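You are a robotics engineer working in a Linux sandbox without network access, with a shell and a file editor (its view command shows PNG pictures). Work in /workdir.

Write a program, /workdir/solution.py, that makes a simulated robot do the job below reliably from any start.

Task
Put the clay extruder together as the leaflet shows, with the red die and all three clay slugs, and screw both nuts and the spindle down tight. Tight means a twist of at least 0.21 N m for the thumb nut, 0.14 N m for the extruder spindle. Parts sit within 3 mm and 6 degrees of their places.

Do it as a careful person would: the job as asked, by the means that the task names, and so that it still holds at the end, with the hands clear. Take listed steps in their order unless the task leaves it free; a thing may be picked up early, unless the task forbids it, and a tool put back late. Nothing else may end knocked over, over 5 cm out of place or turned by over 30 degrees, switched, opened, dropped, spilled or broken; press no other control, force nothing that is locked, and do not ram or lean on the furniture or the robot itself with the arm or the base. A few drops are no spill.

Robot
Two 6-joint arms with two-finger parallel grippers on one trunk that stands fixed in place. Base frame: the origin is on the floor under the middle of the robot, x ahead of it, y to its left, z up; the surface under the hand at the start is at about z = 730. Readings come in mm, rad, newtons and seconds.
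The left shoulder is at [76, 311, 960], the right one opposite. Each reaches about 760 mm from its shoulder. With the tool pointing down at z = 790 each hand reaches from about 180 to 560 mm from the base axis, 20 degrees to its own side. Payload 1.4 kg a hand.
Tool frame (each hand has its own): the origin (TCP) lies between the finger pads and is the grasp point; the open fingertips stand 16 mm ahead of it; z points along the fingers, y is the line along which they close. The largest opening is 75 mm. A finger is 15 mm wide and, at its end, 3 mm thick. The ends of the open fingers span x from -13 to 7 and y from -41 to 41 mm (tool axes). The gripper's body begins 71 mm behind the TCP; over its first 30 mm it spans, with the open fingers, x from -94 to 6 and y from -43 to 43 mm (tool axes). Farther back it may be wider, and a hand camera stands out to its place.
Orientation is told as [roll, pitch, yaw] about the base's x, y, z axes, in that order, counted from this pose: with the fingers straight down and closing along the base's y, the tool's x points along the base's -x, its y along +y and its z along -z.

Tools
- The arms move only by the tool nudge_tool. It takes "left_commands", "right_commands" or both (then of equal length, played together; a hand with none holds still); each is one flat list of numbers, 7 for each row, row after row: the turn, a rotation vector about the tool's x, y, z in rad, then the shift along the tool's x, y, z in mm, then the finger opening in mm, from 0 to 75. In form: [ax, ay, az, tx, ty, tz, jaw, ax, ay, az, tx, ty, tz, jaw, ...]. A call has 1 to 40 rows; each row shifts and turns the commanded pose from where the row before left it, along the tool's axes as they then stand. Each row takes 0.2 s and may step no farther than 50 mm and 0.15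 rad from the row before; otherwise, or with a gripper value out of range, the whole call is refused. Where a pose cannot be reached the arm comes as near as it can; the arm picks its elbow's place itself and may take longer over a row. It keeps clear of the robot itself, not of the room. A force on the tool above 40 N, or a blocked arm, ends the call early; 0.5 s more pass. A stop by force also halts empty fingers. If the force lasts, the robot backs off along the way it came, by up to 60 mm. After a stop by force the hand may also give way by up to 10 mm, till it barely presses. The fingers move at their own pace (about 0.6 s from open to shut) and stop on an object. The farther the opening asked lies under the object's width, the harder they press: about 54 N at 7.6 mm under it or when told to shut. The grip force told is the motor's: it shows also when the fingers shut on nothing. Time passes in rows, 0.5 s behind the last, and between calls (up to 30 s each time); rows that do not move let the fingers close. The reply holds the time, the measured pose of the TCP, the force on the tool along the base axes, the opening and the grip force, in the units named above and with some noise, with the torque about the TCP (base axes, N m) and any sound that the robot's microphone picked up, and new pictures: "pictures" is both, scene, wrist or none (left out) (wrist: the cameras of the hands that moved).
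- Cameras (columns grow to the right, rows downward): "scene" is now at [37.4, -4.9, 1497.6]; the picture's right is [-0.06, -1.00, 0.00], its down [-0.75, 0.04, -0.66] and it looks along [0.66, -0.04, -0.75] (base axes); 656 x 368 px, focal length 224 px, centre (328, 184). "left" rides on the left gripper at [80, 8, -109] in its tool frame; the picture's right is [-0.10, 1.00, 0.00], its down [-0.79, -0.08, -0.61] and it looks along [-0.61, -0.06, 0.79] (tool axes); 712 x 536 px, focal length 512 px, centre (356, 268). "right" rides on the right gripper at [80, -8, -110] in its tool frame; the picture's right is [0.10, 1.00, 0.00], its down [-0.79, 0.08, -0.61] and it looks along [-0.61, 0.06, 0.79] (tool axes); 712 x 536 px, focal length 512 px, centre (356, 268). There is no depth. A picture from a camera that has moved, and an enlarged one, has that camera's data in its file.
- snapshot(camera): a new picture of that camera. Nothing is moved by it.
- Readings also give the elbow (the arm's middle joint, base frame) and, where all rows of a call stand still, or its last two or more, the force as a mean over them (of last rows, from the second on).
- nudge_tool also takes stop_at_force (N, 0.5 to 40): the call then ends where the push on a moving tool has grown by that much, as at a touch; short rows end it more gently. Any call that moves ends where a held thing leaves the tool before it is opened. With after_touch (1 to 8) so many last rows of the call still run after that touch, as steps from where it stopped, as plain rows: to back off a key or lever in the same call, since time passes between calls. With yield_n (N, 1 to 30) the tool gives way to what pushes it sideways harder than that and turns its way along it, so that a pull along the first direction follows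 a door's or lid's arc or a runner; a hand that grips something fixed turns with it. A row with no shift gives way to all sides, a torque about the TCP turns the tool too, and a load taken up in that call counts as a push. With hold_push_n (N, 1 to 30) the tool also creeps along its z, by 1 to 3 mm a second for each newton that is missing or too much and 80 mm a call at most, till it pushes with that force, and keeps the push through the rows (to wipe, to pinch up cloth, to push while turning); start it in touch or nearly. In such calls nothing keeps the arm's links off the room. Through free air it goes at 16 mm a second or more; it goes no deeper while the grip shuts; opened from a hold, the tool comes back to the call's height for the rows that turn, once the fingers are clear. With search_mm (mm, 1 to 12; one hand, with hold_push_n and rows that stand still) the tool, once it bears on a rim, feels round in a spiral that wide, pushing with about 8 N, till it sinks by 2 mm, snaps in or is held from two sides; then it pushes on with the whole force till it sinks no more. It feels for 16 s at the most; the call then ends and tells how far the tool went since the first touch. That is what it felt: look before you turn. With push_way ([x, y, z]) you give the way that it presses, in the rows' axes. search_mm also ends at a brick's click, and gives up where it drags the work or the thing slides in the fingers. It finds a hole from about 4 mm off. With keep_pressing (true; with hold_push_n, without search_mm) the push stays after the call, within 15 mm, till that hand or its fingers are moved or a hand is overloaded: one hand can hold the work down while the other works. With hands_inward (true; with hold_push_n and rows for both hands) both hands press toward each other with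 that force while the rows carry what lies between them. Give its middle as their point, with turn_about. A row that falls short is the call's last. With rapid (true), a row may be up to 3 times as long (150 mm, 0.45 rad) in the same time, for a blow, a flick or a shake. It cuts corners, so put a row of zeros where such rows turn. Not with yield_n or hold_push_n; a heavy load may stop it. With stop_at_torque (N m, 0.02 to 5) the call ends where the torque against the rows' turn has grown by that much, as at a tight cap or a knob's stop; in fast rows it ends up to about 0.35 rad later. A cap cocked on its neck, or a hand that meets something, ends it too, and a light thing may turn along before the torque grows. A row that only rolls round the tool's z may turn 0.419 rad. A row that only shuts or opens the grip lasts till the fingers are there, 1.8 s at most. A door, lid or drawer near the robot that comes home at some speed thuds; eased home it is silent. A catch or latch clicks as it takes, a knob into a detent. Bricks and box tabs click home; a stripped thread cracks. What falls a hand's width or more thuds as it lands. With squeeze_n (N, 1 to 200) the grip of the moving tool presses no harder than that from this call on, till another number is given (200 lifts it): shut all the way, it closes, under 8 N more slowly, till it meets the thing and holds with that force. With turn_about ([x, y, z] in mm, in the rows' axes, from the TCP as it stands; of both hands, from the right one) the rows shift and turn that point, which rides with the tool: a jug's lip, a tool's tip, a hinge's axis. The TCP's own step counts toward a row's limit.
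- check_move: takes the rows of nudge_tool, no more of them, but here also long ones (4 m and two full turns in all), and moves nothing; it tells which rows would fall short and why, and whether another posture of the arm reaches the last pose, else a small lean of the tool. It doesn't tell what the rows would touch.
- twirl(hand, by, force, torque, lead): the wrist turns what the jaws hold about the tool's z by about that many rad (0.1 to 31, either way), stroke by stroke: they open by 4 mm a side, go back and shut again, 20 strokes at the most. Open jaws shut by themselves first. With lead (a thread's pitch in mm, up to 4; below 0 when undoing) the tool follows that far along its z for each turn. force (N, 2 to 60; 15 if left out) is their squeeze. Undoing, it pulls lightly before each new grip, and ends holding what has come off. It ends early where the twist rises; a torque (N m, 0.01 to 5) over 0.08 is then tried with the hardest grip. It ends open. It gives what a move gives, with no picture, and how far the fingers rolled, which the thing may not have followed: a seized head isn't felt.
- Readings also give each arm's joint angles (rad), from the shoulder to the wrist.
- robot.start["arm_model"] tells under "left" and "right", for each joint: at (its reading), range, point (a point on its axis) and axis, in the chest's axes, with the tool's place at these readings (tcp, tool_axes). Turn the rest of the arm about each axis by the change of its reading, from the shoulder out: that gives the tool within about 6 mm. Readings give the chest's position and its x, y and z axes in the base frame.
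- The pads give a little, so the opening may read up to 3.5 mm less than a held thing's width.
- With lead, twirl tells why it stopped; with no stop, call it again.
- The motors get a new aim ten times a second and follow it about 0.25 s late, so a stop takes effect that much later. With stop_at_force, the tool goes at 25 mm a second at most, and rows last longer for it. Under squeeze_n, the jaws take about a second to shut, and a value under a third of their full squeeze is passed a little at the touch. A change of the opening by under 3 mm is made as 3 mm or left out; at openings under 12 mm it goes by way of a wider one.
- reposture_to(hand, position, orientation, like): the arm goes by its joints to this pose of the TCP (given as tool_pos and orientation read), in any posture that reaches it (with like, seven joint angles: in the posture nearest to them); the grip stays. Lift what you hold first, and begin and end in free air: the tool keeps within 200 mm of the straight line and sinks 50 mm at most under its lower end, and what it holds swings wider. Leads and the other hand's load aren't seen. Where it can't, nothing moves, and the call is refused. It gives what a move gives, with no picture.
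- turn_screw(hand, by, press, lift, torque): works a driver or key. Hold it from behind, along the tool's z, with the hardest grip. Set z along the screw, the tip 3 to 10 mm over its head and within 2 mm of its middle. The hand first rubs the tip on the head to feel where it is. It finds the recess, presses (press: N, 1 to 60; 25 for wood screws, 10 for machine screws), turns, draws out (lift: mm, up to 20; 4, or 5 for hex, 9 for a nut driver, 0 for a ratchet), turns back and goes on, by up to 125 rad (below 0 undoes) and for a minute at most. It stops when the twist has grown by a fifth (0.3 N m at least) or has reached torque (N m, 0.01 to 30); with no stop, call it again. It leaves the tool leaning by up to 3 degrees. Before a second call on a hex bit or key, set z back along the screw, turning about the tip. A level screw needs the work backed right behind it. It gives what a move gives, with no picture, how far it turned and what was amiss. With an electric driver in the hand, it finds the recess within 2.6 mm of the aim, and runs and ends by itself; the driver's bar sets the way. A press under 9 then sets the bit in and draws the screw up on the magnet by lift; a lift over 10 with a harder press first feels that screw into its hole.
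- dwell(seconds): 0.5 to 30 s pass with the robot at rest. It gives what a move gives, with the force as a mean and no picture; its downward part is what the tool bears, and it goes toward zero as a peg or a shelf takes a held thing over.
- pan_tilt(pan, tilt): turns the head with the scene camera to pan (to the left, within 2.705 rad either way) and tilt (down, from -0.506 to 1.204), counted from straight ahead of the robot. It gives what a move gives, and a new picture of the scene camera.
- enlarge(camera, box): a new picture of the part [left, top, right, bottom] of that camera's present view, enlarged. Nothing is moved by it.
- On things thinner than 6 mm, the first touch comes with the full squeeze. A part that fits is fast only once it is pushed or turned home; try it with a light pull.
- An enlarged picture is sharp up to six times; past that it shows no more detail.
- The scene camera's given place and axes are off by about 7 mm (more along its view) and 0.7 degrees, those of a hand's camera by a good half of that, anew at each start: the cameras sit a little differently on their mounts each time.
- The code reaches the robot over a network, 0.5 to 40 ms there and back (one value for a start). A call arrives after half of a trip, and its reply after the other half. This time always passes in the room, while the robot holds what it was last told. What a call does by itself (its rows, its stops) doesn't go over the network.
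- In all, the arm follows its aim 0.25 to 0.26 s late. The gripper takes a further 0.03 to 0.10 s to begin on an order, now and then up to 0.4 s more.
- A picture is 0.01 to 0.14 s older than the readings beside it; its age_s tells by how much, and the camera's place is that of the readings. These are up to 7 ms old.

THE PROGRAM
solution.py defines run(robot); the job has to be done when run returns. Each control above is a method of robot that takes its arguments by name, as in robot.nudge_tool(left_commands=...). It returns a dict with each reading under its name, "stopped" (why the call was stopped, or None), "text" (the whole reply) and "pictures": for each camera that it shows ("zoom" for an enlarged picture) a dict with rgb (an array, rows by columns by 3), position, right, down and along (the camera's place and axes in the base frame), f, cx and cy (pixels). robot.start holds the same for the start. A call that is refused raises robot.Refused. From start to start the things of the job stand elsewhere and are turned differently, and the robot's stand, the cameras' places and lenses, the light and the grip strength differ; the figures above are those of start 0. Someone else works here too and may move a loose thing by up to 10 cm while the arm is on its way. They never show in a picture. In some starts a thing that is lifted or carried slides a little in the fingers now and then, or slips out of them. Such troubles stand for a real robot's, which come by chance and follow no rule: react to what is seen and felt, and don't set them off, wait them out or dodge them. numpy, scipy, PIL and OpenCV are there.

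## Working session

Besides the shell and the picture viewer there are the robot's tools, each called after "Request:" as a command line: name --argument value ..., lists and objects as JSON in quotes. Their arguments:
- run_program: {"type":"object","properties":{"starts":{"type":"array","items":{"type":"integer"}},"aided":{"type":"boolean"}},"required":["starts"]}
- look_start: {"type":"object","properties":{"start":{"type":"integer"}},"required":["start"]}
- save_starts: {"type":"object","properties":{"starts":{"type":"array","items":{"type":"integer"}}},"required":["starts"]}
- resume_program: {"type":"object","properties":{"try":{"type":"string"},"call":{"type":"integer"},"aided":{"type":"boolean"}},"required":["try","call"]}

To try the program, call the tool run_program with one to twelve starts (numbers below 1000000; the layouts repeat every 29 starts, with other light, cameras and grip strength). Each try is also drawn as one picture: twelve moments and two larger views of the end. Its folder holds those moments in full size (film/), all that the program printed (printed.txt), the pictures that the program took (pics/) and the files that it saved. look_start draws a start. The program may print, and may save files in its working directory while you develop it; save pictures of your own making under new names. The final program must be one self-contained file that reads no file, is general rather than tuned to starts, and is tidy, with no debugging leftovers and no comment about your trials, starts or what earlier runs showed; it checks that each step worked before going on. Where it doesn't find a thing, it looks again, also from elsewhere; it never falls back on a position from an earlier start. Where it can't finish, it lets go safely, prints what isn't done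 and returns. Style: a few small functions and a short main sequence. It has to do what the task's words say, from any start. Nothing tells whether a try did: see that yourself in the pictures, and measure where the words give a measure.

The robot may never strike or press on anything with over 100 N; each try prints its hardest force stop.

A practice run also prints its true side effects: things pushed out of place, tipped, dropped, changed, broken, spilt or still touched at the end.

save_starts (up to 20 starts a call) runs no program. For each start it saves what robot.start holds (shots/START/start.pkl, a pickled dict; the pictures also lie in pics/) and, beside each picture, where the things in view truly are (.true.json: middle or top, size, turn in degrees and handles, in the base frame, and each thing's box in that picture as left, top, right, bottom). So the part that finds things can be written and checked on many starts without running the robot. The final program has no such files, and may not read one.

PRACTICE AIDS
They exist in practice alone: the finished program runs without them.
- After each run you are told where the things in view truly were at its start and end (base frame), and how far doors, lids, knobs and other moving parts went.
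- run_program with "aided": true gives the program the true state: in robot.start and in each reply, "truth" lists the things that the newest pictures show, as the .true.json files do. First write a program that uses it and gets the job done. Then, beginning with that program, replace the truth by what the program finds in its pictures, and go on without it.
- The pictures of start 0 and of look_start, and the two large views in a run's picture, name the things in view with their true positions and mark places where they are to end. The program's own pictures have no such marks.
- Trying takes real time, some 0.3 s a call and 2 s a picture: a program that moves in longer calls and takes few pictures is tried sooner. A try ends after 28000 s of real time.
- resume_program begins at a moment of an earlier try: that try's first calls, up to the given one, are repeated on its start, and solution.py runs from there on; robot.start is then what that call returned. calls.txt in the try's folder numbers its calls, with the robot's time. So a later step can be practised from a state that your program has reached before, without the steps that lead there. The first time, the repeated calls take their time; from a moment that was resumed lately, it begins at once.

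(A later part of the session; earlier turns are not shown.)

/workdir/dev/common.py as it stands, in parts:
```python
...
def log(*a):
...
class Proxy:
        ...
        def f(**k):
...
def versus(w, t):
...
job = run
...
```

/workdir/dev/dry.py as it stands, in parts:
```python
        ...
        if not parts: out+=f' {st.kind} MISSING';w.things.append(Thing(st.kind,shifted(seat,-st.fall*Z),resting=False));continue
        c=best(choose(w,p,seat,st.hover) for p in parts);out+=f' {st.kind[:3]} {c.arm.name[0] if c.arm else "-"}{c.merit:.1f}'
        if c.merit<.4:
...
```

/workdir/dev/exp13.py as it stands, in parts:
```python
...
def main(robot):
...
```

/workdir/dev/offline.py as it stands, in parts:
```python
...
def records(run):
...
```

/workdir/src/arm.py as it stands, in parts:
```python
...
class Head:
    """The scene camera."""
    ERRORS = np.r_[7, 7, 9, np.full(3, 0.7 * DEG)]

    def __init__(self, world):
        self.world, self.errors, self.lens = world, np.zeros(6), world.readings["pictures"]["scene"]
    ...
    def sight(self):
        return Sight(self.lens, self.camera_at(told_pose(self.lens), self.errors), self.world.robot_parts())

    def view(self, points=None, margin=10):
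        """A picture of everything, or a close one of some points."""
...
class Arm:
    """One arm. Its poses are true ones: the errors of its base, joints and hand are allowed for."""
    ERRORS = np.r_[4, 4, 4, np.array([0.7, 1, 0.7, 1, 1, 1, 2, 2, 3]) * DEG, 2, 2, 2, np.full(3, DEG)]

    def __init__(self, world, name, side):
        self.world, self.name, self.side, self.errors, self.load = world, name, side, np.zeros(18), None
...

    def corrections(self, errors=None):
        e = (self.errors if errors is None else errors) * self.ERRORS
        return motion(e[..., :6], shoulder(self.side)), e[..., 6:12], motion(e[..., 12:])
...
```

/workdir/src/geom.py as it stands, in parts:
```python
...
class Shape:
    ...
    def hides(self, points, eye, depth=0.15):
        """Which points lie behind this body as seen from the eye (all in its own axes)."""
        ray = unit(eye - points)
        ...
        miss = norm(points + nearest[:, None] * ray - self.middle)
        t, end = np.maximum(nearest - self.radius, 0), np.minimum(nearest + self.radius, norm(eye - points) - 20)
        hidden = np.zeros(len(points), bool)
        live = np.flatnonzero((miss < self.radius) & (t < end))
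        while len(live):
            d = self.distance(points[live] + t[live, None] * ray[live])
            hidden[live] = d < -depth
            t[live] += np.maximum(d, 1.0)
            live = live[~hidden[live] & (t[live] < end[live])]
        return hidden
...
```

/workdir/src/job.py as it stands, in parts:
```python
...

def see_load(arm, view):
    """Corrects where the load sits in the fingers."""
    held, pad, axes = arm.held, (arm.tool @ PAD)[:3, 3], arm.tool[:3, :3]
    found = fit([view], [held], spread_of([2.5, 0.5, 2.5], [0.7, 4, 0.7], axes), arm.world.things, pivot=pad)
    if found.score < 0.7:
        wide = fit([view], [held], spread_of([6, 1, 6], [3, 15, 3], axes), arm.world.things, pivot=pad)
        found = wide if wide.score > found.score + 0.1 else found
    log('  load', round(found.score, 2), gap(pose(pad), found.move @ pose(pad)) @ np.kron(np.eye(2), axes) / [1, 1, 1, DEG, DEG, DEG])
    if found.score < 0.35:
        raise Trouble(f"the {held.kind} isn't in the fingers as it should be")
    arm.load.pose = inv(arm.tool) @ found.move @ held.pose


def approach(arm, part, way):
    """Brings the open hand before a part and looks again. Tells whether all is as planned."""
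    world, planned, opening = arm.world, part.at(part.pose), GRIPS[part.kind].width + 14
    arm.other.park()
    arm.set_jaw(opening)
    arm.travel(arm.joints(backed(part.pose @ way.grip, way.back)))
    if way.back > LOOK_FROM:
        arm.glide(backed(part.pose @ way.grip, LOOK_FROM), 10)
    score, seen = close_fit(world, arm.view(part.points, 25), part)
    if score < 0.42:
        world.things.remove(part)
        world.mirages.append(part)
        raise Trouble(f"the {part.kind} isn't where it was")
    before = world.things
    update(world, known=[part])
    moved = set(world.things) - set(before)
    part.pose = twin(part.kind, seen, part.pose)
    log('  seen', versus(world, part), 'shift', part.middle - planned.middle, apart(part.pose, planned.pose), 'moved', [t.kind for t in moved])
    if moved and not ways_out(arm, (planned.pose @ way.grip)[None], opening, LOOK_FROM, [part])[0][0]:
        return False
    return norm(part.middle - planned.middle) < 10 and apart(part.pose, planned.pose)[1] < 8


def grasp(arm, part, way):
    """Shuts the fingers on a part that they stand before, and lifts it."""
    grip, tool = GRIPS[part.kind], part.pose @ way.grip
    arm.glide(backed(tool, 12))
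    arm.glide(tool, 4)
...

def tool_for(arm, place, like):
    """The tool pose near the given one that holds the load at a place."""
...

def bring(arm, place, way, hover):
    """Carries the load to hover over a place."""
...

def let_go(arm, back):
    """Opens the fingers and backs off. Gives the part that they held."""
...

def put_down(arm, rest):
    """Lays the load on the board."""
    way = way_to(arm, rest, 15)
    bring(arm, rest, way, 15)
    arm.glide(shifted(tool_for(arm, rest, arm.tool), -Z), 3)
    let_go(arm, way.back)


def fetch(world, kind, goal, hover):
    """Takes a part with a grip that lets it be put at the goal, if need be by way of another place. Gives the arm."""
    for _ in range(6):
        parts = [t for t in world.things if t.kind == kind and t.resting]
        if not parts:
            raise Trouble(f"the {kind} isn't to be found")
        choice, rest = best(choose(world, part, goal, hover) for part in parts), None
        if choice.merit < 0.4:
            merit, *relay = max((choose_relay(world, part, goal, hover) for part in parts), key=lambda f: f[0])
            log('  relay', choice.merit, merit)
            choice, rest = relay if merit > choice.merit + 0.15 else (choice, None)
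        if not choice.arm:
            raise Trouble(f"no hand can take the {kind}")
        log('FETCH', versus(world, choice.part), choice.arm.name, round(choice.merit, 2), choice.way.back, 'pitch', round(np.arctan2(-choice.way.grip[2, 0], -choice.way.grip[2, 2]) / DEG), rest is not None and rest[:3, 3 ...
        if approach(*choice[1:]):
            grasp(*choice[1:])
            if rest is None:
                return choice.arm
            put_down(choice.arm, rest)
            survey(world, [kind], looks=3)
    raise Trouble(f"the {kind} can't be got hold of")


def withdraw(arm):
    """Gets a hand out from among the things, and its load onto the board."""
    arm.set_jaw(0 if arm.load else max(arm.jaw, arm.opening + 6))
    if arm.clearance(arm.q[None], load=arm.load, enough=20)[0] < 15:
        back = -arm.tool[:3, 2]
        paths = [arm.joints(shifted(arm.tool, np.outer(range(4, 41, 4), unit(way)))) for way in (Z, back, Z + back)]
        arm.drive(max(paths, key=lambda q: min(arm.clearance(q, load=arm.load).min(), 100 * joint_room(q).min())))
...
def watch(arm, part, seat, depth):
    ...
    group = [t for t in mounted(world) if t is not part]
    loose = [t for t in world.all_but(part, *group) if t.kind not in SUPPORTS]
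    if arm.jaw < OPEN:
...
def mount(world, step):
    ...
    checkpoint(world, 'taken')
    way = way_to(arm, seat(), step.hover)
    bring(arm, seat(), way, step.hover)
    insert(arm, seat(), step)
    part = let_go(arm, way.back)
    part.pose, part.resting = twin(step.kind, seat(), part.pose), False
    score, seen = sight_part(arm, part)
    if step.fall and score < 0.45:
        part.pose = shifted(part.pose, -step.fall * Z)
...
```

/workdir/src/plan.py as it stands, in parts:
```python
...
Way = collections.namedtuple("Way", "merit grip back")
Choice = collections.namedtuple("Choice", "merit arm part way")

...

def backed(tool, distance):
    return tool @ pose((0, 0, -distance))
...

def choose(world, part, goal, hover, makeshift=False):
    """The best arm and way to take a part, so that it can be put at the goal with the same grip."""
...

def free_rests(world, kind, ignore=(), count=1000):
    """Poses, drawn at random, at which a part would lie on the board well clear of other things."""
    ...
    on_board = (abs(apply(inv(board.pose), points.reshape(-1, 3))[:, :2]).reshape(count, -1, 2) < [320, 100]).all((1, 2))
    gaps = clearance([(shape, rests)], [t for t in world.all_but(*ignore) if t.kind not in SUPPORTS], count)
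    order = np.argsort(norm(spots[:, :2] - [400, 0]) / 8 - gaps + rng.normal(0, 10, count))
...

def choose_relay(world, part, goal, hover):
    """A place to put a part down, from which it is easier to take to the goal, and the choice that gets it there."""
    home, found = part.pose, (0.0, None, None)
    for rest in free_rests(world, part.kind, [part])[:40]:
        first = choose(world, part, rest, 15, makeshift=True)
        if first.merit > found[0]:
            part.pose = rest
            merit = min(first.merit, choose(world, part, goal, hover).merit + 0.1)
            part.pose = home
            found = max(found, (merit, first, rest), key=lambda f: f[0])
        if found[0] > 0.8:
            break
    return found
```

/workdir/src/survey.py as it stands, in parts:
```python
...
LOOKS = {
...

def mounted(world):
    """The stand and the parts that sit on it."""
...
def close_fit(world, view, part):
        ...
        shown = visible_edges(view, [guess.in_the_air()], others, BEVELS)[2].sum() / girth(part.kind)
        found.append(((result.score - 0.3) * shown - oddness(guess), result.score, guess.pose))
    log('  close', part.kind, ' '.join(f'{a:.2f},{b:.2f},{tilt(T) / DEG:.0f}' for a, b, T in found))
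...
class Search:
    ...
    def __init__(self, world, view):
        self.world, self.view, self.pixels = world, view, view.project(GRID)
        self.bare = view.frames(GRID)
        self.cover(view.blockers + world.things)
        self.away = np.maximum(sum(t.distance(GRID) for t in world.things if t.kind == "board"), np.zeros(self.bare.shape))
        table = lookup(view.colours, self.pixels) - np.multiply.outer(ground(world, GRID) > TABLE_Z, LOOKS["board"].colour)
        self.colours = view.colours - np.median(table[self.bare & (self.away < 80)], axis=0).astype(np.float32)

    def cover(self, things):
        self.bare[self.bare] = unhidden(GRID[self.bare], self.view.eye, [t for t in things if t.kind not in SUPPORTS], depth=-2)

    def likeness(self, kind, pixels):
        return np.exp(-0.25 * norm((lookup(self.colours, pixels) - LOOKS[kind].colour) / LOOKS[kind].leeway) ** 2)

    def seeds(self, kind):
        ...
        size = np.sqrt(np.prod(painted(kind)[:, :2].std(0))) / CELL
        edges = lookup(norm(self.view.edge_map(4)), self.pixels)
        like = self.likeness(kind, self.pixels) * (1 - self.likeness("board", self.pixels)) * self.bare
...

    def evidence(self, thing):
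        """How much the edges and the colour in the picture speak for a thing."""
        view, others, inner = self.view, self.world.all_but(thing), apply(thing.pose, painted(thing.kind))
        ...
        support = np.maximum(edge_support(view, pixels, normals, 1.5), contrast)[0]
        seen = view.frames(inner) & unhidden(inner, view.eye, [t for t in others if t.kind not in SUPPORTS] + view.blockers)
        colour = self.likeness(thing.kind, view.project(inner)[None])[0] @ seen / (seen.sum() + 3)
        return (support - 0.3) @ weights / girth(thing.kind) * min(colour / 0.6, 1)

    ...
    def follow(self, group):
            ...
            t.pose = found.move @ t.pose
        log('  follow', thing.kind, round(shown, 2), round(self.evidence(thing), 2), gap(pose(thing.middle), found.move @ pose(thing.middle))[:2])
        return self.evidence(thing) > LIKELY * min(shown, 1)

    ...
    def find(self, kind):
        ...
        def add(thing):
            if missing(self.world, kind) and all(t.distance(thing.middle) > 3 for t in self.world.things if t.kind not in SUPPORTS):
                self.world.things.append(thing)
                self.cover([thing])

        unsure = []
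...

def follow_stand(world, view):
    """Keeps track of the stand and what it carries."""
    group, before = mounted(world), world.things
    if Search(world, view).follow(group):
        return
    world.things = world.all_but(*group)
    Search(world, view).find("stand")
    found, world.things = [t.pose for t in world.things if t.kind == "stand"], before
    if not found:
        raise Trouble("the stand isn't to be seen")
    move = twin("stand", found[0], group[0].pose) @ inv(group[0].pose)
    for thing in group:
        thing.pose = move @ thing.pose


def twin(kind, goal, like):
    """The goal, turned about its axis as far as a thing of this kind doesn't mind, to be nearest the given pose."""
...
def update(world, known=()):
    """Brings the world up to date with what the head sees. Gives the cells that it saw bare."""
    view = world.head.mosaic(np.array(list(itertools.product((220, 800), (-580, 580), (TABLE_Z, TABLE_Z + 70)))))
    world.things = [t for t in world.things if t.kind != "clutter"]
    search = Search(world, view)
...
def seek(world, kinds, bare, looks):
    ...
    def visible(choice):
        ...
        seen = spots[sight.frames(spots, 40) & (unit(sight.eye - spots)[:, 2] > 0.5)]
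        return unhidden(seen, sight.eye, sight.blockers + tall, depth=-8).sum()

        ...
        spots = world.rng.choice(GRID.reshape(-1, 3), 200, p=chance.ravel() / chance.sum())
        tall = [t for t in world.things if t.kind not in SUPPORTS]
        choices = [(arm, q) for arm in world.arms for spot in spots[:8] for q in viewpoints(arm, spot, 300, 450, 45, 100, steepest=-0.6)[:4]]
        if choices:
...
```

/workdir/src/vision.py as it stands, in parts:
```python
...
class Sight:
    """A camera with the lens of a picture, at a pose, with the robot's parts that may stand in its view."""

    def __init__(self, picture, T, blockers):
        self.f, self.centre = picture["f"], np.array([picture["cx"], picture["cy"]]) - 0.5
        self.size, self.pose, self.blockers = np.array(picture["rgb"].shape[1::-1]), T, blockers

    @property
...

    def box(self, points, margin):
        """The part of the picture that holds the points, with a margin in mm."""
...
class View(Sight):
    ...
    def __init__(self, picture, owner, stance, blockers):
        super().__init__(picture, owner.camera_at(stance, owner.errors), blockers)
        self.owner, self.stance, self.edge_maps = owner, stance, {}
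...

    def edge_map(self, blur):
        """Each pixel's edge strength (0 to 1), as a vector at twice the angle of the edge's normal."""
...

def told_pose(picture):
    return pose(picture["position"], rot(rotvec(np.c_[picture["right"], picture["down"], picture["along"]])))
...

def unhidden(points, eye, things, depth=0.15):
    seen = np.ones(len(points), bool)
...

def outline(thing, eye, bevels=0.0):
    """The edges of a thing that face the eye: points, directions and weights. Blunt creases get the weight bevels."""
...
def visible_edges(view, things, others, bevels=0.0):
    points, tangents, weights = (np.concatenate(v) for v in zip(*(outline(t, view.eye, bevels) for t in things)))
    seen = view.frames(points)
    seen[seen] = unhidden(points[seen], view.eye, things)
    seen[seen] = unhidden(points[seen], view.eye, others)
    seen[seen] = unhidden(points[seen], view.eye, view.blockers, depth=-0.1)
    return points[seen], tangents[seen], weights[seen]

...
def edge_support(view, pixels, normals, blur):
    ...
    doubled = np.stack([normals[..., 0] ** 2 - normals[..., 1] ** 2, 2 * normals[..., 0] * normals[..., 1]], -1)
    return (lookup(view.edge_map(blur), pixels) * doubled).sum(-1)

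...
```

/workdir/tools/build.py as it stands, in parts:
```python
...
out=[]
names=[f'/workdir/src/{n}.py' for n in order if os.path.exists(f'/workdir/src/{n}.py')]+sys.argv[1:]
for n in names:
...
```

View /tmp/m.png

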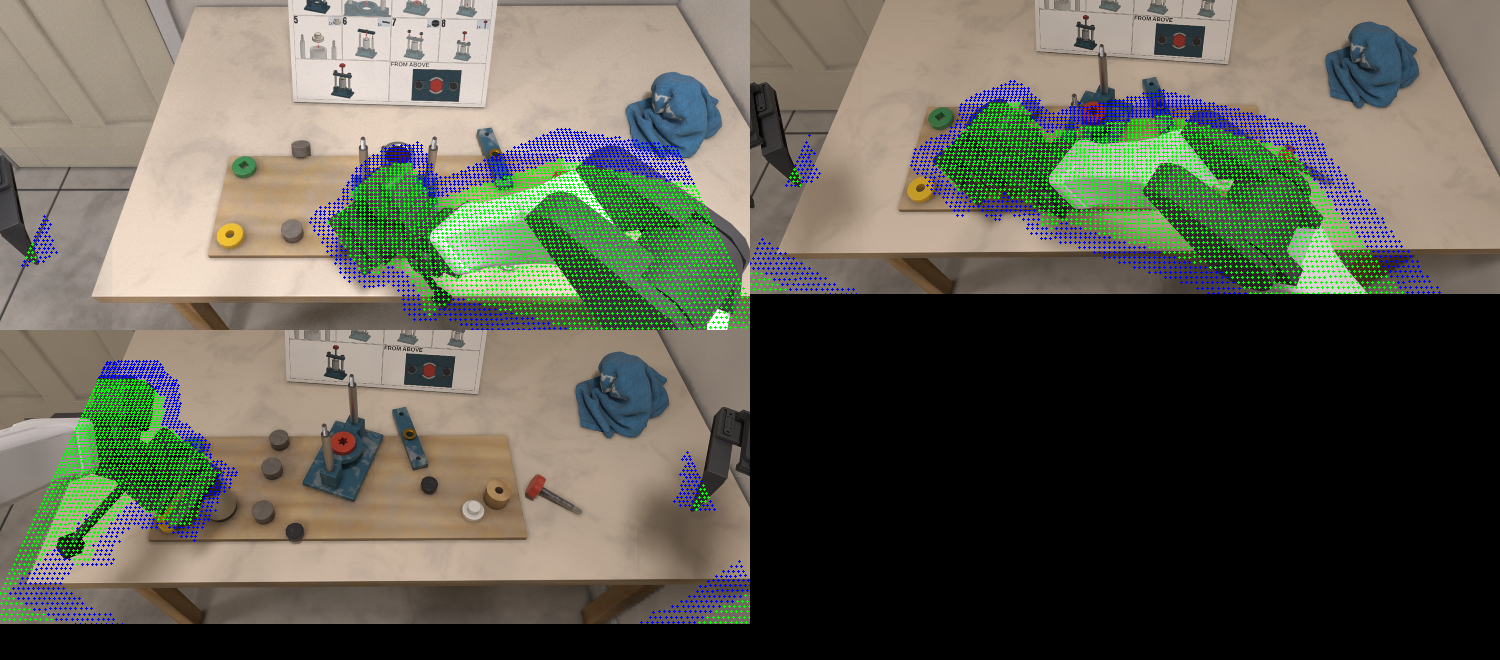

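```bash
cd /workdir && python - <<'E'
import re
def sub(f,a,b,n=1):
    s=open(f).read(); assert s.count(a)>=1,(f,a); assert n==0 or s.count(a)==n,(f,a,s.count(a)); open(f,'w').write(s.replace(a,b))
V,G,S,A,P,J='src/vision.py','src/geom.py','src/survey.py','src/arm.py','src/plan.py','src/job.py'
sub(G,'''        t, end = np.maximum(nearest - self.radius, 0), np.minimum(nearest + self.radius, norm(eye - points) - 20)
        hidden = np.zeros(len(points), bool)
        live = np.flatnonzero((miss < self.radius) & (t < end))
        while len(live):
            d = self.distance(points[live] + t[live, None] * ray[live])
            hidden[live] = d < -depth
            t[live] += np.maximum(d, 1.0)
''','''        radius = self.radius - depth
        t, end = np.maximum(nearest - radius, 0), np.minimum(nearest + radius, norm(eye - points) - 20)
        hidden = np.zeros(len(points), bool)
        live = np.flatnonzero((miss < radius) & (t < end))
        while len(live):
            d = self.distance(points[live] + t[live, None] * ray[live])
            hidden[live] = d < -depth
            t[live] += np.maximum(d, 1.0)
''')
sub(G,'''"""Which points lie behind this body as seen from the eye (all in its own axes)."""''','''"""Which points lie behind this body, less a skin of that depth, as seen from the eye (all in its own axes)."""''')
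sub(V,'''    """A camera with the lens of a picture, at a pose, with the robot's parts that may stand in its view."""

    def __init__(self, picture, T, blockers):
        self.f, self.centre = picture["f"], np.array([picture["cx"], picture["cy"]]) - 0.5
        self.size, self.pose, self.blockers = np.array(picture["rgb"].shape[1::-1]), T, blockers
''','''    """A camera with the lens of a picture, at a pose. The robot's parts block its view, with a berth in mm."""

    def __init__(self, picture, T, blockers, berth=0.1):
        self.f, self.centre = picture["f"], np.array([picture["cx"], picture["cy"]]) - 0.5
        self.size, self.pose, self.blockers, self.berth = np.array(picture["rgb"].shape[1::-1]), T, blockers, berth
''')
sub(V,'''    def box(self, points, margin):''','''    def shows(self, points, things=(), depth=0.15):
        """Which points are in the picture, and neither behind the things nor behind the robot."""
        seen = self.frames(points)
        for thing, skin in [(t, depth) for t in things] + [(t, -self.berth) for t in self.blockers]:
            seen[seen] = ~thing.hides(points[seen], self.eye, skin)
        return seen

    def box(self, points, margin):''')
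sub(V,'''super().__init__(picture, owner.camera_at(stance, owner.errors), blockers)''','''super().__init__(picture, owner.camera_at(stance, owner.errors), blockers, owner.BERTH)''')
s=open(V).read()
a=s.index('    def edge_map(self, blur):');b=s.index('def told_pose')
s=s[:a]+'''    def edges_at(self, pixels, blur):
        """The edge strength (0 to 1) at these pixels, as vectors at twice the angle of the edges' normals."""
        step = 1 + (blur >= 4)
        if blur not in self.edge_maps:
            field, power = 0, 0.001
            for channel in range(3):
                image = cv2.GaussianBlur(self.colours[..., channel], (0, 0), 0.5 * blur)[::step, ::step]
                slope = (cv2.Sobel(image, -1, 1, 0) + 1j * cv2.Sobel(image, -1, 0, 1)) * (0.09 * blur / step)
                field += slope ** 2
                power += abs(slope) ** 2
            self.edge_maps[blur] = cv2.GaussianBlur((field / power)[..., None].view(np.float32), (0, 0), 0.6 * blur / step)
        return lookup(self.edge_maps[blur], pixels / step)


'''+s[b:]
a=s.index('def unhidden');b=s.index('def outline')
s=s[:a]+s[b:]
open(V,'w').write(s)
sub(V,'''    seen = view.frames(points)
    seen[seen] = unhidden(points[seen], view.eye, things)
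    seen[seen] = unhidden(points[seen], view.eye, others)
    seen[seen] = unhidden(points[seen], view.eye, view.blockers, depth=-0.1)
''','''    seen = view.shows(points, [*things, *others])
''')
sub(V,'lookup(view.edge_map(blur), pixels)','view.edges_at(pixels, blur)')
sub(A,'''    ERRORS = np.r_[7, 7, 9, np.full(3, 0.7 * DEG)]
''','''    ERRORS = np.r_[7, 7, 9, np.full(3, 0.7 * DEG)]
    BERTH = 20.0
''')
sub(A,'''2, 2, 2, np.full(3, DEG)]
''','''2, 2, 2, np.full(3, DEG)]
    BERTH = 0.1
''')
sub(A,'''self.errors), self.world.robot_parts())

    def view''','''self.errors), self.world.robot_parts(), self.BERTH)

    def view''')
sub(S,'''        self.bare = view.frames(GRID)
        self.cover(view.blockers + world.things)
''','''        self.bare = view.shows(GRID, standing(world.things), depth=-2)
''')
sub(S,'''        self.colours = view.colours - np.median(table[self.bare & (self.away < 80)], axis=0).astype(np.float32)

    def cover(self, things):
        self.bare[self.bare] = unhidden(GRID[self.bare], self.view.eye, [t for t in things if t.kind not in SUPPORTS], depth=-2)

    def likeness(self, kind, pixels):
        return np.exp(-0.25 * norm((lookup(self.colours, pixels) - LOOKS[kind].colour) / LOOKS[kind].leeway) ** 2)
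''','''        self.table = np.median(table[self.bare & (self.away < 80)], axis=0)

    def likeness(self, kind, pixels):
        return np.exp(-0.25 * norm((lookup(self.view.colours, pixels) - self.table - LOOKS[kind].colour) / LOOKS[kind].leeway) ** 2)
''')
sub(S,'edges = lookup(norm(self.view.edge_map(4)), self.pixels)','edges = norm(self.view.edges_at(self.pixels, 4))')
sub(S,'''    def evidence(self, thing):
        """How much the edges and the colour in the picture speak for a thing."""''','''    def evidence(self, thing, trust=0.0):
        """How much the edges and the colour in the picture speak for a thing. A hidden colour counts by the trust."""''')
sub(S,'''        seen = view.frames(inner) & unhidden(inner, view.eye, [t for t in others if t.kind not in SUPPORTS] + view.blockers)
        colour = self.likeness(thing.kind, view.project(inner)[None])[0] @ seen / (seen.sum() + 3)
''','''        seen = view.shows(inner, standing(others))
        colour = (self.likeness(thing.kind, view.project(inner)[None])[0] @ seen + 3 * trust) / (seen.sum() + 3)
''')
sub(S,'''round(self.evidence(thing), 2), gap''','''round(self.evidence(thing, 0.6), 2), gap''')
sub(S,'return self.evidence(thing) > LIKELY * min(shown, 1)','return self.evidence(thing, trust=0.6) > LIKELY * min(shown, 1)')
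sub(S,'''for t in self.world.things if t.kind not in SUPPORTS):
                self.world.things.append(thing)
                self.cover([thing])
''','''for t in standing(self.world.things)):
                self.world.things.append(thing)
                self.bare[self.bare] = ~thing.hides(GRID[self.bare], self.view.eye, depth=-2)
''')
sub(S,'''def mounted(world):''','''def standing(things):
    return [t for t in things if t.kind not in SUPPORTS]


def mounted(world):''')
sub(S,'''        return unhidden(seen, sight.eye, sight.blockers + tall, depth=-8).sum()''','''        return sight.shows(seen, standing(world.things), depth=-8).sum()''')
sub(S,'''        tall = [t for t in world.things if t.kind not in SUPPORTS]
''','')
sub(S,'''        found.append(((result.score - 0.3) * shown - oddness(guess), result.score, guess.pose))''','''        floating = abs((guess.points[:, 2] - ground(world, guess.points)).min())
        found.append(((result.score - 0.3) * shown ** 0.6 - oddness(guess) - 0.01 * max(floating - 7, 0), result.score, guess.pose))''')
sub(P,'[t for t in world.all_but(*ignore) if t.kind not in SUPPORTS]','standing(world.all_but(*ignore))')
sub(J,'[t for t in world.all_but(part, *group) if t.kind not in SUPPORTS]','standing(world.all_but(part, *group))')
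sub('tools/dv.py','    errors=None\n','    errors=None;BERTH=.1\n')
E
grep -n "unhidden\|edge_map(" src/*.py dev/scenes.py dev/tsurvey.py; cat tools/ts.sh dev/tsurvey.py dev/scenes.py; ls /tmp/*.pkl /tmp/ts* | head -50 | tr '\n' ' '
```

```text
export OMP_NUM_THREADS=1; cd /workdir; (python dev/tsurvey.py ${1:-0 1 2 3 4 5 6} > /tmp/o1 2>&1 &  python dev/tsurvey.py ${2:-7 8 9 10 11 14 24} > /tmp/o2 2>&1; wait); cat /tmp/o1 /tmp/o2 | cut -c1-400
import sys;sys.path.insert(0,'/workdir/dev')
from scenes import *
def compare(w):
    out=[]
    for t in w.true:
        c=[o for o in w.things if o.kind.endswith(t.kind)]
        if not c: out.append(f'NO {t.kind}');continue
        mid=apply(t.pose,t.shape.middle);o=min(c,key=lambda o:norm(o.middle-mid));d=o.middle-mid;e=tilt(o.pose)/DEG
        if t.kind in('die','slug'):e=min(e,180-e)
        e-=getattr(t,'tilt',0)
        if norm(d)>4 or abs(e)>6: out.append(f'{t.kind} d{norm(d):.0f} tilt {getattr(t,"tilt",0)}{e:+.0f}')
    if not any(t.kind=='leaflet' for t in w.things): out.append('NO leaflet')
    return '; '.join(out)
if __name__=='__main__':
  ims=[];stats={}
  for n in [int(a) for a in sys.argv[1:] if a!='-v'] or HAVE:
    w,v=scene(n);w.things=[Thing('table',pose((600,0,730)))];t0=time.process_time();rec=[]
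    builtins.log=lambda *a:rec.append(a)
    import survey;survey.log=builtins.log
    Search(w,v).find('board');s=Search(w,v)
    for k in LOOKS: s.find(k)
    print(n,f'{time.process_time()-t0:.0f}s',compare(w),'| rejected',' '.join(f'{k}:{a:.2f}' for k,_,a,t in rec if t not in w.things and a>.1))
    for k,_,a,t in rec:
        if t in w.things and any(norm(t.middle-o.middle)<10 for o in w.true) or k=='leaflet' and t in w.things: stats.setdefault(k,[]).append(a)
    im=draw(v,w.things[1:],1);p=v.project(w.true[0].middle).astype(int);x=np.clip(p[0]-650,0,im.shape[1]-1300)
    cv2.imwrite(f'/tmp/s{n}.png',im[:620,x:x+1300])
  print({k:(np.min(v,0).round(2).tolist(),np.median(v,0).round(2).tolist()) for k,v in stats.items()})
import sys,glob,pickle,builtins,time,os
sys.path[:0]=['/workdir/src','/workdir/dev','/workdir/tools']
builtins.log=lambda *a:None
from common import *
from dv import draw,tile
class Fake:
    def __init__(s,start): s.start=start;s.truth=start['truth']
def scene(n,calibrated=True):
    f=sorted(glob.glob(f'/workdir/runs/02[89]_start{n}/overview.pkl')+glob.glob(f'/workdir/runs/03[01]_start{n}/overview.pkl'))[-1]
    pic,_,last=pickle.load(open(glob.glob(os.path.dirname(f)+'/mosaic_*')[0],'rb'));lens,truth=pickle.load(open(f,'rb'))
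    st=pickle.load(open(f'/workdir/shots/{n}/start.pkl','rb'))
    w=World(Fake(dict(st,truth=truth)));w.readings=last;w.head.lens=lens
    x0,y0=round(328-pic['cx']/4),round(184-pic['cy']/4);rgb=pic['rgb'].astype(np.float32)
    for j in range(rgb.shape[0]//368):
        for i in range(rgb.shape[1]//656):
            rgb[j*368:j*368+368,i*656:i*656+656]=exposed_like(rgb[j*368:j*368+368,i*656:i*656+656],lens['rgb'][y0+92*j:y0+92*j+92,x0+164*i:x0+164*i+164])
    pic['rgb']=rgb;v=View(pic,w.head,told_pose(pic),w.robot_parts());w.true=truth_things(truth);w.truth=truth
    if not any(t.kind=='board' for t in w.true): w.true+=[t for t in truth_things(json.load(open(f'/workdir/shots/{n}/pics/000_scene.true.json'))['things']) if t.kind in('board','holder')]
    if calibrated:
        c=f'/tmp/head{n}.pkl'
        if not os.path.exists(c):
            flat=[t for t in w.true if getattr(t,'tilt',0)==0 and t.kind!='leaflet']
            r=fit([v],flat,spread_of([7,7,9],.7,v.pose[:3,:3]),pivot=v.eye);P=inv(r.move)@v.pose
            pickle.dump(gap(np.eye(4),inv(v.pose)@P)/Head.ERRORS,open(c,'wb'))
        w.head.errors=pickle.load(open(c,'rb'));v.pose=w.head.camera_at(v.stance,w.head.errors)
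    return w,v
import json
HAVE=list(range(29))
/tmp/P.pkl /tmp/cal_0.pkl /tmp/cal_14.pkl /tmp/cams.pkl /tmp/head0.pkl /tmp/head1.pkl /tmp/head10.pkl /tmp/head11.pkl /tmp/head12.pkl /tmp/head13.pkl /tmp/head14.pkl /tmp/head15.pkl /tmp/head16.pkl /tmp/head17.pkl /tmp/head18.pkl /tmp/head19.pkl /tmp/head2.pkl /tmp/head20.pkl /tmp/head21.pkl /tmp/head22.pkl /tmp/head23.pkl /tmp/head24.pkl /tmp/head25.pkl /tmp/head26.pkl /tmp/head27.pkl /tmp/head28.pkl /tmp/head3.pkl /tmp/head4.pkl /tmp/head5.pkl /tmp/head6.pkl /tmp/head7.pkl /tmp/head8.pkl /tmp/head9.pkl /tmp/ims.pkl /tmp/looks.pkl /tmp/okbad.pkl /tmp/world0.pkl /tmp/world1.pkl /tmp/world10.pkl /tmp/world11.pkl /tmp/world12.pkl /tmp/world13.pkl /tmp/world14.pkl /tmp/world15.pkl /tmp/world16.pkl /tmp/world17.pkl /tmp/world18.pkl /tmp/world19.pkl /tmp/world2.pkl /tmp/world20.pkl ls: cannot access '/tmp/ts*': No such file or directory
```

```bash
cd /workdir && python - <<'E'
def sub(f,a,b,n=1):
    s=open(f).read(); assert s.count(a)>=1,(f,a); assert n==0 or s.count(a)==n,(f,a,s.count(a)); open(f,'w').write(s.replace(a,b))
def cut(f,a,b,new):
    s=open(f).read(); i=s.index(a); j=s.index(b,i) if b else len(s); open(f,'w').write(s[:i]+new+s[j:])
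V,G,S,A,P,J,M='src/vision.py','src/geom.py','src/survey.py','src/arm.py','src/plan.py','src/job.py','src/main.py'
sub(P,'''Choice = collections.namedtuple("Choice", "merit arm part way")''','''Choice = collections.namedtuple("Choice", "merit arm part way grips")  # grips: those that the way to take a part allows later''')
sub(P,'''def backed(tool, distance):''','''def rolled(grips, angle):
    """The grips, tipped so that the pads don't meet the part squarely; it comes square as they shut."""
    pads = (grips @ PAD)[..., :3, 3]
    return turn(np.cross(grips[..., :3, 1], Z), angle, pads) @ pose(-pads) @ grips


def backed(tool, distance):''')
cut(P,'def choose(world','def free_rests','''def takes(world, part, makeshift=False):
    """The ways in which the arms can take a part, with a good view of it."""
    grips, found = grip_table(part.kind, makeshift), []
    leaning = part.kind in ROUND and tilt(part.pose) > 12 * DEG
    for arm, roll in itertools.product(world.arms, (0, -14, 14) if leaning else (0,)):
        ways = best_ways(arm, part.kind, part.pose, rolled(grips, roll * DEG), GRIPS[part.kind].width + 14, LOOK_FROM, [arm.other])
        for row in np.flatnonzero([way.merit for way in ways]):
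            sight = Sight(arm.lens, arm.camera_at(arm.joints(backed(part.pose @ ways[row].grip, LOOK_FROM))), [])
            shown = visible_edges(sight, [part], world.all_but(part))[2].sum() / visible_edges(sight, [part], [])[2].sum()
            merit = ways[row].merit * min(shown / 0.7, 1) * (0.9 if row >= len(PITCHES) else 1) * (0.75 if roll else 1)
            found.append(Choice(merit, arm, part, ways[row], grips[row]))
    return found


def choose(choices, goal, hover):
    """The best way to take a part, so that it can be put at the goal with the same grip."""
    found = [Choice(0.0, None, None, None, None)]
    for (arm, part), group in itertools.groupby(choices, key=lambda choice: (choice.arm, choice.part)):
        group = list(group)
        puts = best_ways(arm, part.kind, goal, np.array([c.grips for c in group]), GRIPS[part.kind].width + 4, 30, [part, arm.other], hover)
        found += [c._replace(merit=0.7 * min(c.merit, put.merit) + 0.15 * (c.merit + put.merit)) for c, put in zip(group, puts) if put.merit]
    return max(found, key=lambda choice: choice.merit)


''')
cut(P,'def choose_relay',None,'''def choose_relay(world, part, goal, hover):
    """A place to put a part down, from which it is easier to take to the goal, and the choice that gets it there."""
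    home, choices, found = part.pose, takes(world, part, makeshift=True), (0.0, None, None)
    for rest in free_rests(world, part.kind, [part])[:40]:
        first = choose(choices, rest, 15)
        if first.merit > found[0] + 0.05:
            part.pose = rest
            merit = min(first.merit, choose(takes(world, part), goal, hover).merit + 0.1)
            part.pose = home
            found = max(found, (merit, first, rest), key=lambda f: f[0])
        if found[0] > 0.8:
            break
    return found
''')
cut(J,'def see_load','def tool_for','''def see_load(arm, view):
    """Corrects where the load sits in the fingers. Tells whether it shows there."""
    held, pad, axes = arm.held, (arm.tool @ PAD)[:3, 3], arm.tool[:3, :3]
    found = fit([view], [held], spread_of([2.5, 0.5, 2.5], [0.7, 4, 0.7], axes), arm.world.things, pivot=pad)
    if found.score < 0.7:
        wide = fit([view], [held], spread_of([6, 1, 6], [3, 15, 3], axes), arm.world.things, pivot=pad)
        found = wide if wide.score > found.score + 0.1 else found
    log('  load', round(found.score, 2), gap(pose(pad), found.move @ pose(pad)) @ np.kron(np.eye(2), axes) / [1, 1, 1, DEG, DEG, DEG])
    if found.score > 0.35:
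        arm.load.pose = inv(arm.tool) @ found.move @ held.pose
    return found.score > 0.35


def look_at(arm, part):
    """Corrects a loose part's pose by a close picture."""
    world = arm.world
    score, seen = close_fit(world, arm.view(part.points, 25), part)
    if score < 0.42:
        world.things.remove(part)
        world.mirages.append(part)
        raise Trouble(f"the {part.kind} isn't where it was")
    part.pose = twin(part.kind, seen, part.pose)


def inspect(world, part):
    """Sends a hand to where its camera has a good view of a loose part."""
    choices = [(arm, q) for arm in world.arms for q in viewpoints(arm, part.middle, 170, 280, 30, 500, steepest=-0.6)[:20]]
    if choices:
        arm, q = max(choices, key=lambda c: visible_edges(c[0].sight(c[1]), [part], world.all_but(part))[2].sum())
        arm.other.park()
        arm.set_jaw(OPEN)
        arm.travel(q, margin=30)
        look_at(arm, part)
        log('  inspected', versus(world, part))


def approach(arm, part, way):
    """Brings the open hand before a part and looks again. Tells whether all is as planned."""
    world, planned, opening = arm.world, part.at(part.pose), GRIPS[part.kind].width + 14
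    arm.other.park()
    arm.set_jaw(opening)
    arm.travel(arm.joints(backed(part.pose @ way.grip, way.back)))
    if way.back > LOOK_FROM:
        arm.glide(backed(part.pose @ way.grip, LOOK_FROM), 10)
    look_at(arm, part)
    before = world.things
    update(world, known=[part])
    moved = set(world.things) - set(before)
    log('  seen', versus(world, part), 'shift', part.middle - planned.middle, apart(part.pose, planned.pose), 'moved', [t.kind for t in moved])
    if moved and not ways_out(arm, (planned.pose @ way.grip)[None], opening, LOOK_FROM, [part])[0][0]:
        return False
    return norm(part.middle - planned.middle) < 10 and apart(part.pose, planned.pose)[1] < 8


def pinched(T):
    """A part's pose in the tool's axes, once the pads have squared and centred it."""
    T = motion(np.r_[0, 0, 0, rotvec(swing(T[:3, 2], T[:3, 2] * [1, 0, 1]))], PAD[:3, 3]) @ T
    return shifted(T, -T[1, 3] * Y)


def grasp(arm, part, way):
    """Shuts the fingers on a part that they stand before, and lifts it."""
    grip, tool = GRIPS[part.kind], part.pose @ way.grip
    arm.glide(backed(tool, 12))
    arm.glide(tool, 4)
    arm.settle(tool)
    log('  miss', gap(arm.tool, tool)[:3])
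    arm.set_jaw(0, squeeze_n=grip.squeeze)
    if not -7 < arm.opening - grip.width < 3:
        raise Trouble(f"the fingers didn't close on the {part.kind}")
    arm.world.things.remove(part)
    arm.load = Thing(part.kind, pinched(inv(arm.tool) @ part.pose), resting=False)
    arm.glide(shifted(arm.tool, 30 * Z), 6)
    if not see_load(arm, arm.view(arm.held.points, 15)):
        raise Trouble(f"the {part.kind} isn't in the fingers as it should be")
    log('  held', versus(arm.world, arm.held))


''')
cut(J,'def bring','def let_go','''def bring(arm, place, hover):
    """Carries the load to hover over a place, and watches for it sliding. Gives how far the hand is to back off there."""
    world = arm.world
    for _ in range(3):
        way, before = way_to(arm, place, hover), arm.load.pose
        if not way.merit:
            raise Trouble(f"the {arm.load.kind} can't be put there with this grip")
        arm.travel(arm.joints(backed(shifted(place @ way.grip, hover * Z), way.back)))
        see_load(arm, arm.view(arm.held.points, 15))
        if (apart(before, arm.load.pose) < [5, 4]).all():
            break
    follow_stand(world, world.head.view(world.one("stand").points, 120))
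    if arm.clearance(arm.joints(shifted(place @ way.grip, hover * Z))[None], load=arm.load)[0] < 0:
        raise Trouble("something is in the way")
    arm.glide(shifted(tool_for(arm, place, place @ way.grip), hover * Z), 8)
    return way.back


''')
cut(J,'def put_down','def withdraw','''def put_down(arm, rest):
    """Lays the load on the board."""
    back = bring(arm, rest, 15)
    arm.glide(shifted(tool_for(arm, rest, arm.tool), -Z), 3)
    let_go(arm, back)


def fetch(world, kind, goal, hover):
    """Takes a part with a grip that lets it be put at the goal, if need be by way of another place. Gives the arm."""
    inspected = []
    for _ in range(8):
        parts = [t for t in world.things if t.kind == kind and t.resting]
        if not parts:
            raise Trouble(f"the {kind} isn't to be found")
        choice, rest = choose([take for part in parts for take in takes(world, part)], goal, hover), None
        if choice.merit < 0.45 and (unsure := [part for part in parts if part not in inspected]):
            inspect(world, unsure[0])
            inspected.append(unsure[0])
            continue
        if choice.merit < 0.45:
            merit, *relay = max((choose_relay(world, part, goal, hover) for part in parts), key=lambda f: f[0])
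            log('  relay', choice.merit, merit)
            choice, rest = relay if merit > choice.merit + 0.15 else (choice, None)
        if not choice.arm:
            raise Trouble(f"no hand can take the {kind}")
        log('FETCH', versus(world, choice.part), choice.arm.name, round(choice.merit, 2), choice.way.back, 'pitch', round(np.arctan2(-choice.way.grip[2, 0], -choice.way.grip[2, 2]) / DEG), 'roll', round(choice.way.grip[2, 1] / DEG), rest is not None and rest[:3, 3])
        inspected.append(choice.part)
        if approach(choice.arm, choice.part, choice.way):
            grasp(choice.arm, choice.part, choice.way)
            if rest is None:
                return choice.arm
            put_down(choice.arm, rest)
            survey(world, [kind], looks=3)
    raise Trouble(f"the {kind} can't be got hold of")


''')
sub(J,'''    way = way_to(arm, seat(), step.hover)
    bring(arm, seat(), way, step.hover)
    insert(arm, seat(), step)
    part = let_go(arm, way.back)
''','''    back = bring(arm, seat(), step.hover)
    insert(arm, seat(), step)
    part = let_go(arm, back)
''')
sub(J,'if step.fall and score < 0.45:','if step.fall and score < 0.65:')
sub('dev/dry.py','c=best(choose(w,p,seat,st.hover) for p in parts)','c=choose([t for p in parts for t in takes(w,p)],seat,st.hover)')
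E
```

```text
(no output)
```

```bash
cd /workdir && cat > tools/ed.py <<'E'
def sub(f,a,b,n=1):
    s=open(f).read(); assert s.count(a)>=1,(f,a); assert n==0 or s.count(a)==n,(f,a,s.count(a)); open(f,'w').write(s.replace(a,b))
def cut(f,a,b,new):
    s=open(f).read(); i=s.index(a); j=s.index(b,i) if b else len(s); open(f,'w').write(s[:i]+new+s[j:])
V,G,S,A,P,J,M,W,C,K=(f'/workdir/src/{n}.py' for n in 'vision geom survey arm plan job main screw calib kin'.split())
E
PYTHONPATH=tools python - <<'E'
from ed import *
cut(J,'def bring','def let_go','''def carry(arm, place, hover):
    """Carries the load to before a place, and watches for it sliding. Gives the way to put it there."""
    for _ in range(3):
        way, before = way_to(arm, place, hover), arm.load.pose
        if not way.merit:
            raise Trouble(f"the {arm.load.kind} can't be put there with this grip")
        arm.travel(arm.joints(backed(shifted(place @ way.grip, hover * Z), way.back)))
        see_load(arm, arm.view(arm.held.points, 15))
        if (apart(before, arm.load.pose) < [5, 4]).all():
            break
    return way._replace(grip=inv(place) @ tool_for(arm, place, place @ way.grip))


''')
sub(J,'''    back = bring(arm, rest, 15)
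    arm.glide(shifted(tool_for(arm, rest, arm.tool), -Z), 3)
    let_go(arm, back)
''','''    way = carry(arm, rest, 15)
    arm.glide(shifted(rest @ way.grip, 15 * Z), 8)
    arm.glide(shifted(rest @ way.grip, -Z), 3)
    let_go(arm, way.back)
''')
sub(J,'''    back = bring(arm, seat(), step.hover)
    insert(arm, seat(), step)
    part = let_go(arm, back)
''','''    planned = seat()
    way = carry(arm, planned, step.hover)
    update(world)
    if (apart(planned, seat()) > [4, 3]).any():
        raise Trouble("the stand has been moved")
    arm.glide(shifted(seat() @ way.grip, step.hover * Z), 8)
    insert(arm, seat(), step)
    part = let_go(arm, way.back)
''')
cut(S,'def follow_stand','def twin','''def follow_stand(world, view):
    """Keeps track of the stand and what it carries."""
    group, before = mounted(world), world.things
    if Search(world, view).follow(group):
        return
    world.things = world.all_but(*group)
    Search(world, view).find("stand")
    found, world.things = [t.pose for t in world.things if t.kind == "stand"], before
    log('  STAND LOST', len(found))
    if found:
        move = twin("stand", found[0], group[0].pose) @ inv(group[0].pose)
        for thing in group:
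            thing.pose = move @ thing.pose


''')
sub(S,'''    view = world.head.mosaic(np.array(list(itertools.product((220, 800), (-580, 580), (TABLE_Z, TABLE_Z + 70)))))
''','''    x, y, _ = (520, 0, 0) if missing(world, "board") else world.one("board").middle
    view = world.head.mosaic(np.array(list(itertools.product((x - 230, x + 290), (y - 520, y + 520), (TABLE_Z, TABLE_Z + 70)))))
''')
E
cat > /tmp/a.py <<'E'
import sys;sys.path.insert(0,'/workdir/dev')
from offline import *
w=state('033_start2',674)
s=w.head.sight()
for x,y in ((520,0),(470,-35),(471,63),(440,100),(560,0)):
    b=s.box(np.array(list(itertools.product((x - 230, x + 290), (y - 520, y + 520), (TABLE_Z, TABLE_Z + 70)))),0);print(b,(b[2]-b[0])/164,(b[3]-b[1])/92)
nut=[t for t in w.things if t.kind=='nut' and t.resting][0]
goal=w.one('stand').pose@pose((-56,0,181.5))
t0=time.time();T=takes(w,nut);c=choose(T,goal,9.5);print(len(T),c.merit,time.time()-t0)
import json
print(sorted((round(t['centre'][0]),round(t['centre'][1])) for n in range(29) for t in (pickle.load(open(f'/workdir/shots/{n}/start.pkl','rb')).get('truth') or json.load(open(f'/workdir/shots/{n}/pics/000_scene.true.json'))['things']) if 'board' in t['name']))
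E
OMP_NUM_THREADS=1 python /tmp/a.py
```

```text
[110, 116, 543, 276] 2.6402439024390243 1.7391304347826086
[116, 126, 568, 296] 2.7560975609756095 1.8478260869565217
[74, 126, 525, 296] 2.75 1.8478260869565217
[51, 133, 514, 309] 2.823170731707317 1.9130434782608696
[117, 108, 537, 261] 2.5609756097560976 1.6630434782608696
2 0.5439180534902212 0.2180783748626709
[(420, -85), (420, -35), (420, -35), (420, 69), (420, 115), (420, 115), (470, -85), (470, -35), (470, -35), (470, -35), (470, 15), (470, 15), (470, 15), (470, 15), (470, 65), (470, 65), (470, 65), (470, 115), (471, 63), (473, 7), (520, -35), (520, -35), (520, 15), (520, 15), (520, 65)]
```

```bash
cd /workdir && export OMP_NUM_THREADS=1 && (python dev/dry.py 4 9 11 15 24 25 > /tmp/o3 2>&1 & python dev/tlook.py > /tmp/o4 2>&1; python - <<'E' >> /tmp/o4 2>&1
import sys;sys.path.insert(0,'/workdir/dev')
from offline import *
import resource
for r in records('033_start17'):
    if r['by']=='approach' and 98<r['n']<155:
        w,v=opened(r);close_fit(w,v,w.one('barrel'))
print(resource.getrusage(0).ru_maxrss/1000)
E
wait); cat /tmp/o3 /tmp/o4 | cut -c1-200
```

```text
 4 die r0.9 bar l1.1 slu l1.0 slu l1.0 slu l1.0 pis r0.8 yok -0.0(RELAY 0.9) nut r1.0[l168] nut r0.9[r160] spi r1.0[l136] 8s
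 9 die l0.8 bar l1.1 slu l1.0 slu l1.0 slu l1.0 piston MISSING yok -0.0(RELAY 0.4) nut r1.0[r144] nut l1.0[l144] spi r1.0[l136] 6s
11 die l0.7 bar l1.0 slu l1.0 slu l1.0 slu l1.0 pis l0.8 yok r0.9 nut r1.0[l192] nut -0.0(RELAY 0.0)[l144] spi r1.1[l144] 6s
15 die l0.6 bar l1.1 slu l1.0 slu l1.0 slu l1.0 pis l0.9 yok r1.0 nut l1.0[l208] nut -0.0(RELAY 0.7)[l176] spi r1.0[l144] 9s
24 die l0.5 bar r1.0 slu l1.0 slu l1.0 slu l1.0 pis l0.8 yok -0.0(RELAY 1.0) nut r1.0[l136] nut r0.9[r112] spi r1.0[l128] 6s
25 die l0.9 bar r1.1 slu l1.0 slu l1.0 slu l1.0 pis r0.8 yok r0.9 nut r1.0[l144] nut -0.0(RELAY 1.0)[r112] spi r1.0[l136] 6s
1 spindle 0.2s score 0.86 tilt 87 -> 85 true 86 moved [-3.1  -2.01  4.07] err [-5.   -2.92  2.55]
1 piston 1.7s score 0.90 tilt 27 -> 27 true 27 moved [ 0.8  -1.45  0.04] err [-0.35  0.21 -0.07]
1 nut 1.6s score 0.79 tilt 0 -> 1 true 0 moved [-1.84  0.71  1.26] err [-1.2   2.22  1.05]
1 nut 1.7s score 0.78 tilt 16 -> 48 true 49 moved [ 0.33 -1.82  3.62] err [-2.9 -0.   0.7]
14 spindle 0.2s score 0.56 tilt 71 -> 70 true 70 moved [-0.43  0.79 -1.34] err [ 1.71 -0.84 -2.27]
14 yoke 0.2s score 0.96 tilt 9 -> 9 true 10 moved [-0.85 -0.63  3.56] err [ 1.18 -0.62  2.59]
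14 slug 1.6s score 0.98 tilt 25 -> 27 true 27 moved [0.84 3.26 0.61] err [ 0.73  3.53 -0.5 ]
14 nut 1.7s score 0.73 tilt 35 -> 48 true 50 moved [ 4.12 -6.39 -2.99] err [-2.25 -3.38  1.9 ]
14 nut 1.7s score 0.77 tilt 90 -> 89 true 90 moved [-1.96  1.34  1.25] err [-2.12 -0.06  0.47]
26 spindle 0.2s score 0.91 tilt 79 -> 78 true 78 moved [-2.64 -0.17  4.37] err [-3.03 -0.7   2.6 ]
26 yoke 0.2s score 0.98 tilt 11 -> 12 true 12 moved [ 0.31 -1.12  2.67] err [ 0.31 -1.74  1.71]
26 piston 1.7s score 0.89 tilt 26 -> 28 true 28 moved [-0.96 -0.64  0.4 ] err [-1.31  0.34 -0.89]
26 slug 1.5s score 0.87 tilt 30 -> 38 true 38 moved [3.61 2.78 0.26] err [3.13 1.41 0.48]
26 nut 1.6s score 0.86 tilt 0 -> 1 true 0 moved [-2.11 -1.62  2.66] err [-3.77 -1.82  2.5 ]
26 nut 1.7s score 0.76 tilt 17 -> 48 true 49 moved [ 0.35 -1.92  0.17] err [-0.48 -0.26 -1.57]
15 spindle 0.2s score 0.72 tilt 79 -> 77 true 78 moved [-0.34 -0.61  2.88] err [ 3.43 -2.36  1.27]
15 nut 1.6s score 0.82 tilt 0 -> 2 true 0 moved [-0.61  1.91  2.15] err [-1.    2.66  2.02]
15 nut 1.7s score 0.67 tilt 0 -> 17 true 20 moved [-0.48 -0.33  4.82] err [-2.39 -1.45  1.7 ]
2 spindle 0.2s score 0.86 tilt 71 -> 70 true 70 moved [-1.83 -1.32  4.23] err [-2.57 -3.77  3.05]
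2 piston 1.7s score 0.83 tilt 28 -> 32 true 32 moved [-2.85 -0.26  1.25] err [-3.33  0.18  0.55]
2 slug 0.3s score 0.00 tilt 26 -> 0 true 27 moved [ 0.57 -0.12  1.4 ] err [ 1.53 -1.16  0.5 ]
2 nut 1.7s score 0.75 tilt 30 -> 48 true 49 moved [ 6.11 -0.93 -3.2 ] err [ 0.21 -1.33  1.49]
2 nut 1.6s score 0.85 tilt 0 -> 1 true 0 moved [-1.2   0.75  1.55] err [-1.12  1.26  1.5 ]
9 spindle 0.2s score 0.82 tilt 79 -> 77 true 78 moved [-0.92 -1.96  3.11] err [-2.79 -2.5   1.34]
9 nut 1.6s score 0.80 tilt 0 -> 0 true 0 moved [-2.07  1.13  1.57] err [-1.03  2.06  1.39]
9 nut 1.6s score 0.79 tilt 0 -> 1 true 0 moved [0.06 0.9  0.41] err [-1.06  0.85  0.23]
9 piston 1.9s score 0.83 tilt 27 -> 30 true 30 moved [-0.97  0.3   1.91] err [-0.9   0.72  0.83]
  close barrel 0.34,0.94,0 0.34,0.94,0 0.34,0.93,1 -0.10,0.56,90 0.25,0.94,180 -0.09,0.57,90 0.34,0.93,0 -0.04,0.65,90 -0.06,0.61,90
  close barrel -0.32,0.40,87 -0.09,0.31,1 -0.16,0.52,90 -0.29,0.26,14 -0.08,0.43,10 -0.17,0.35,17 -0.06,0.41,5 -0.11,0.44,176 -0.17,0.32,15
  close barrel 0.41,0.90,1 -0.03,0.62,90 -0.13,0.37,9 0.41,0.90,1 0.31,0.90,1 -0.01,0.52,6 0.04,0.69,90 -0.11,0.32,12 0.42,0.91,1
193.008
```

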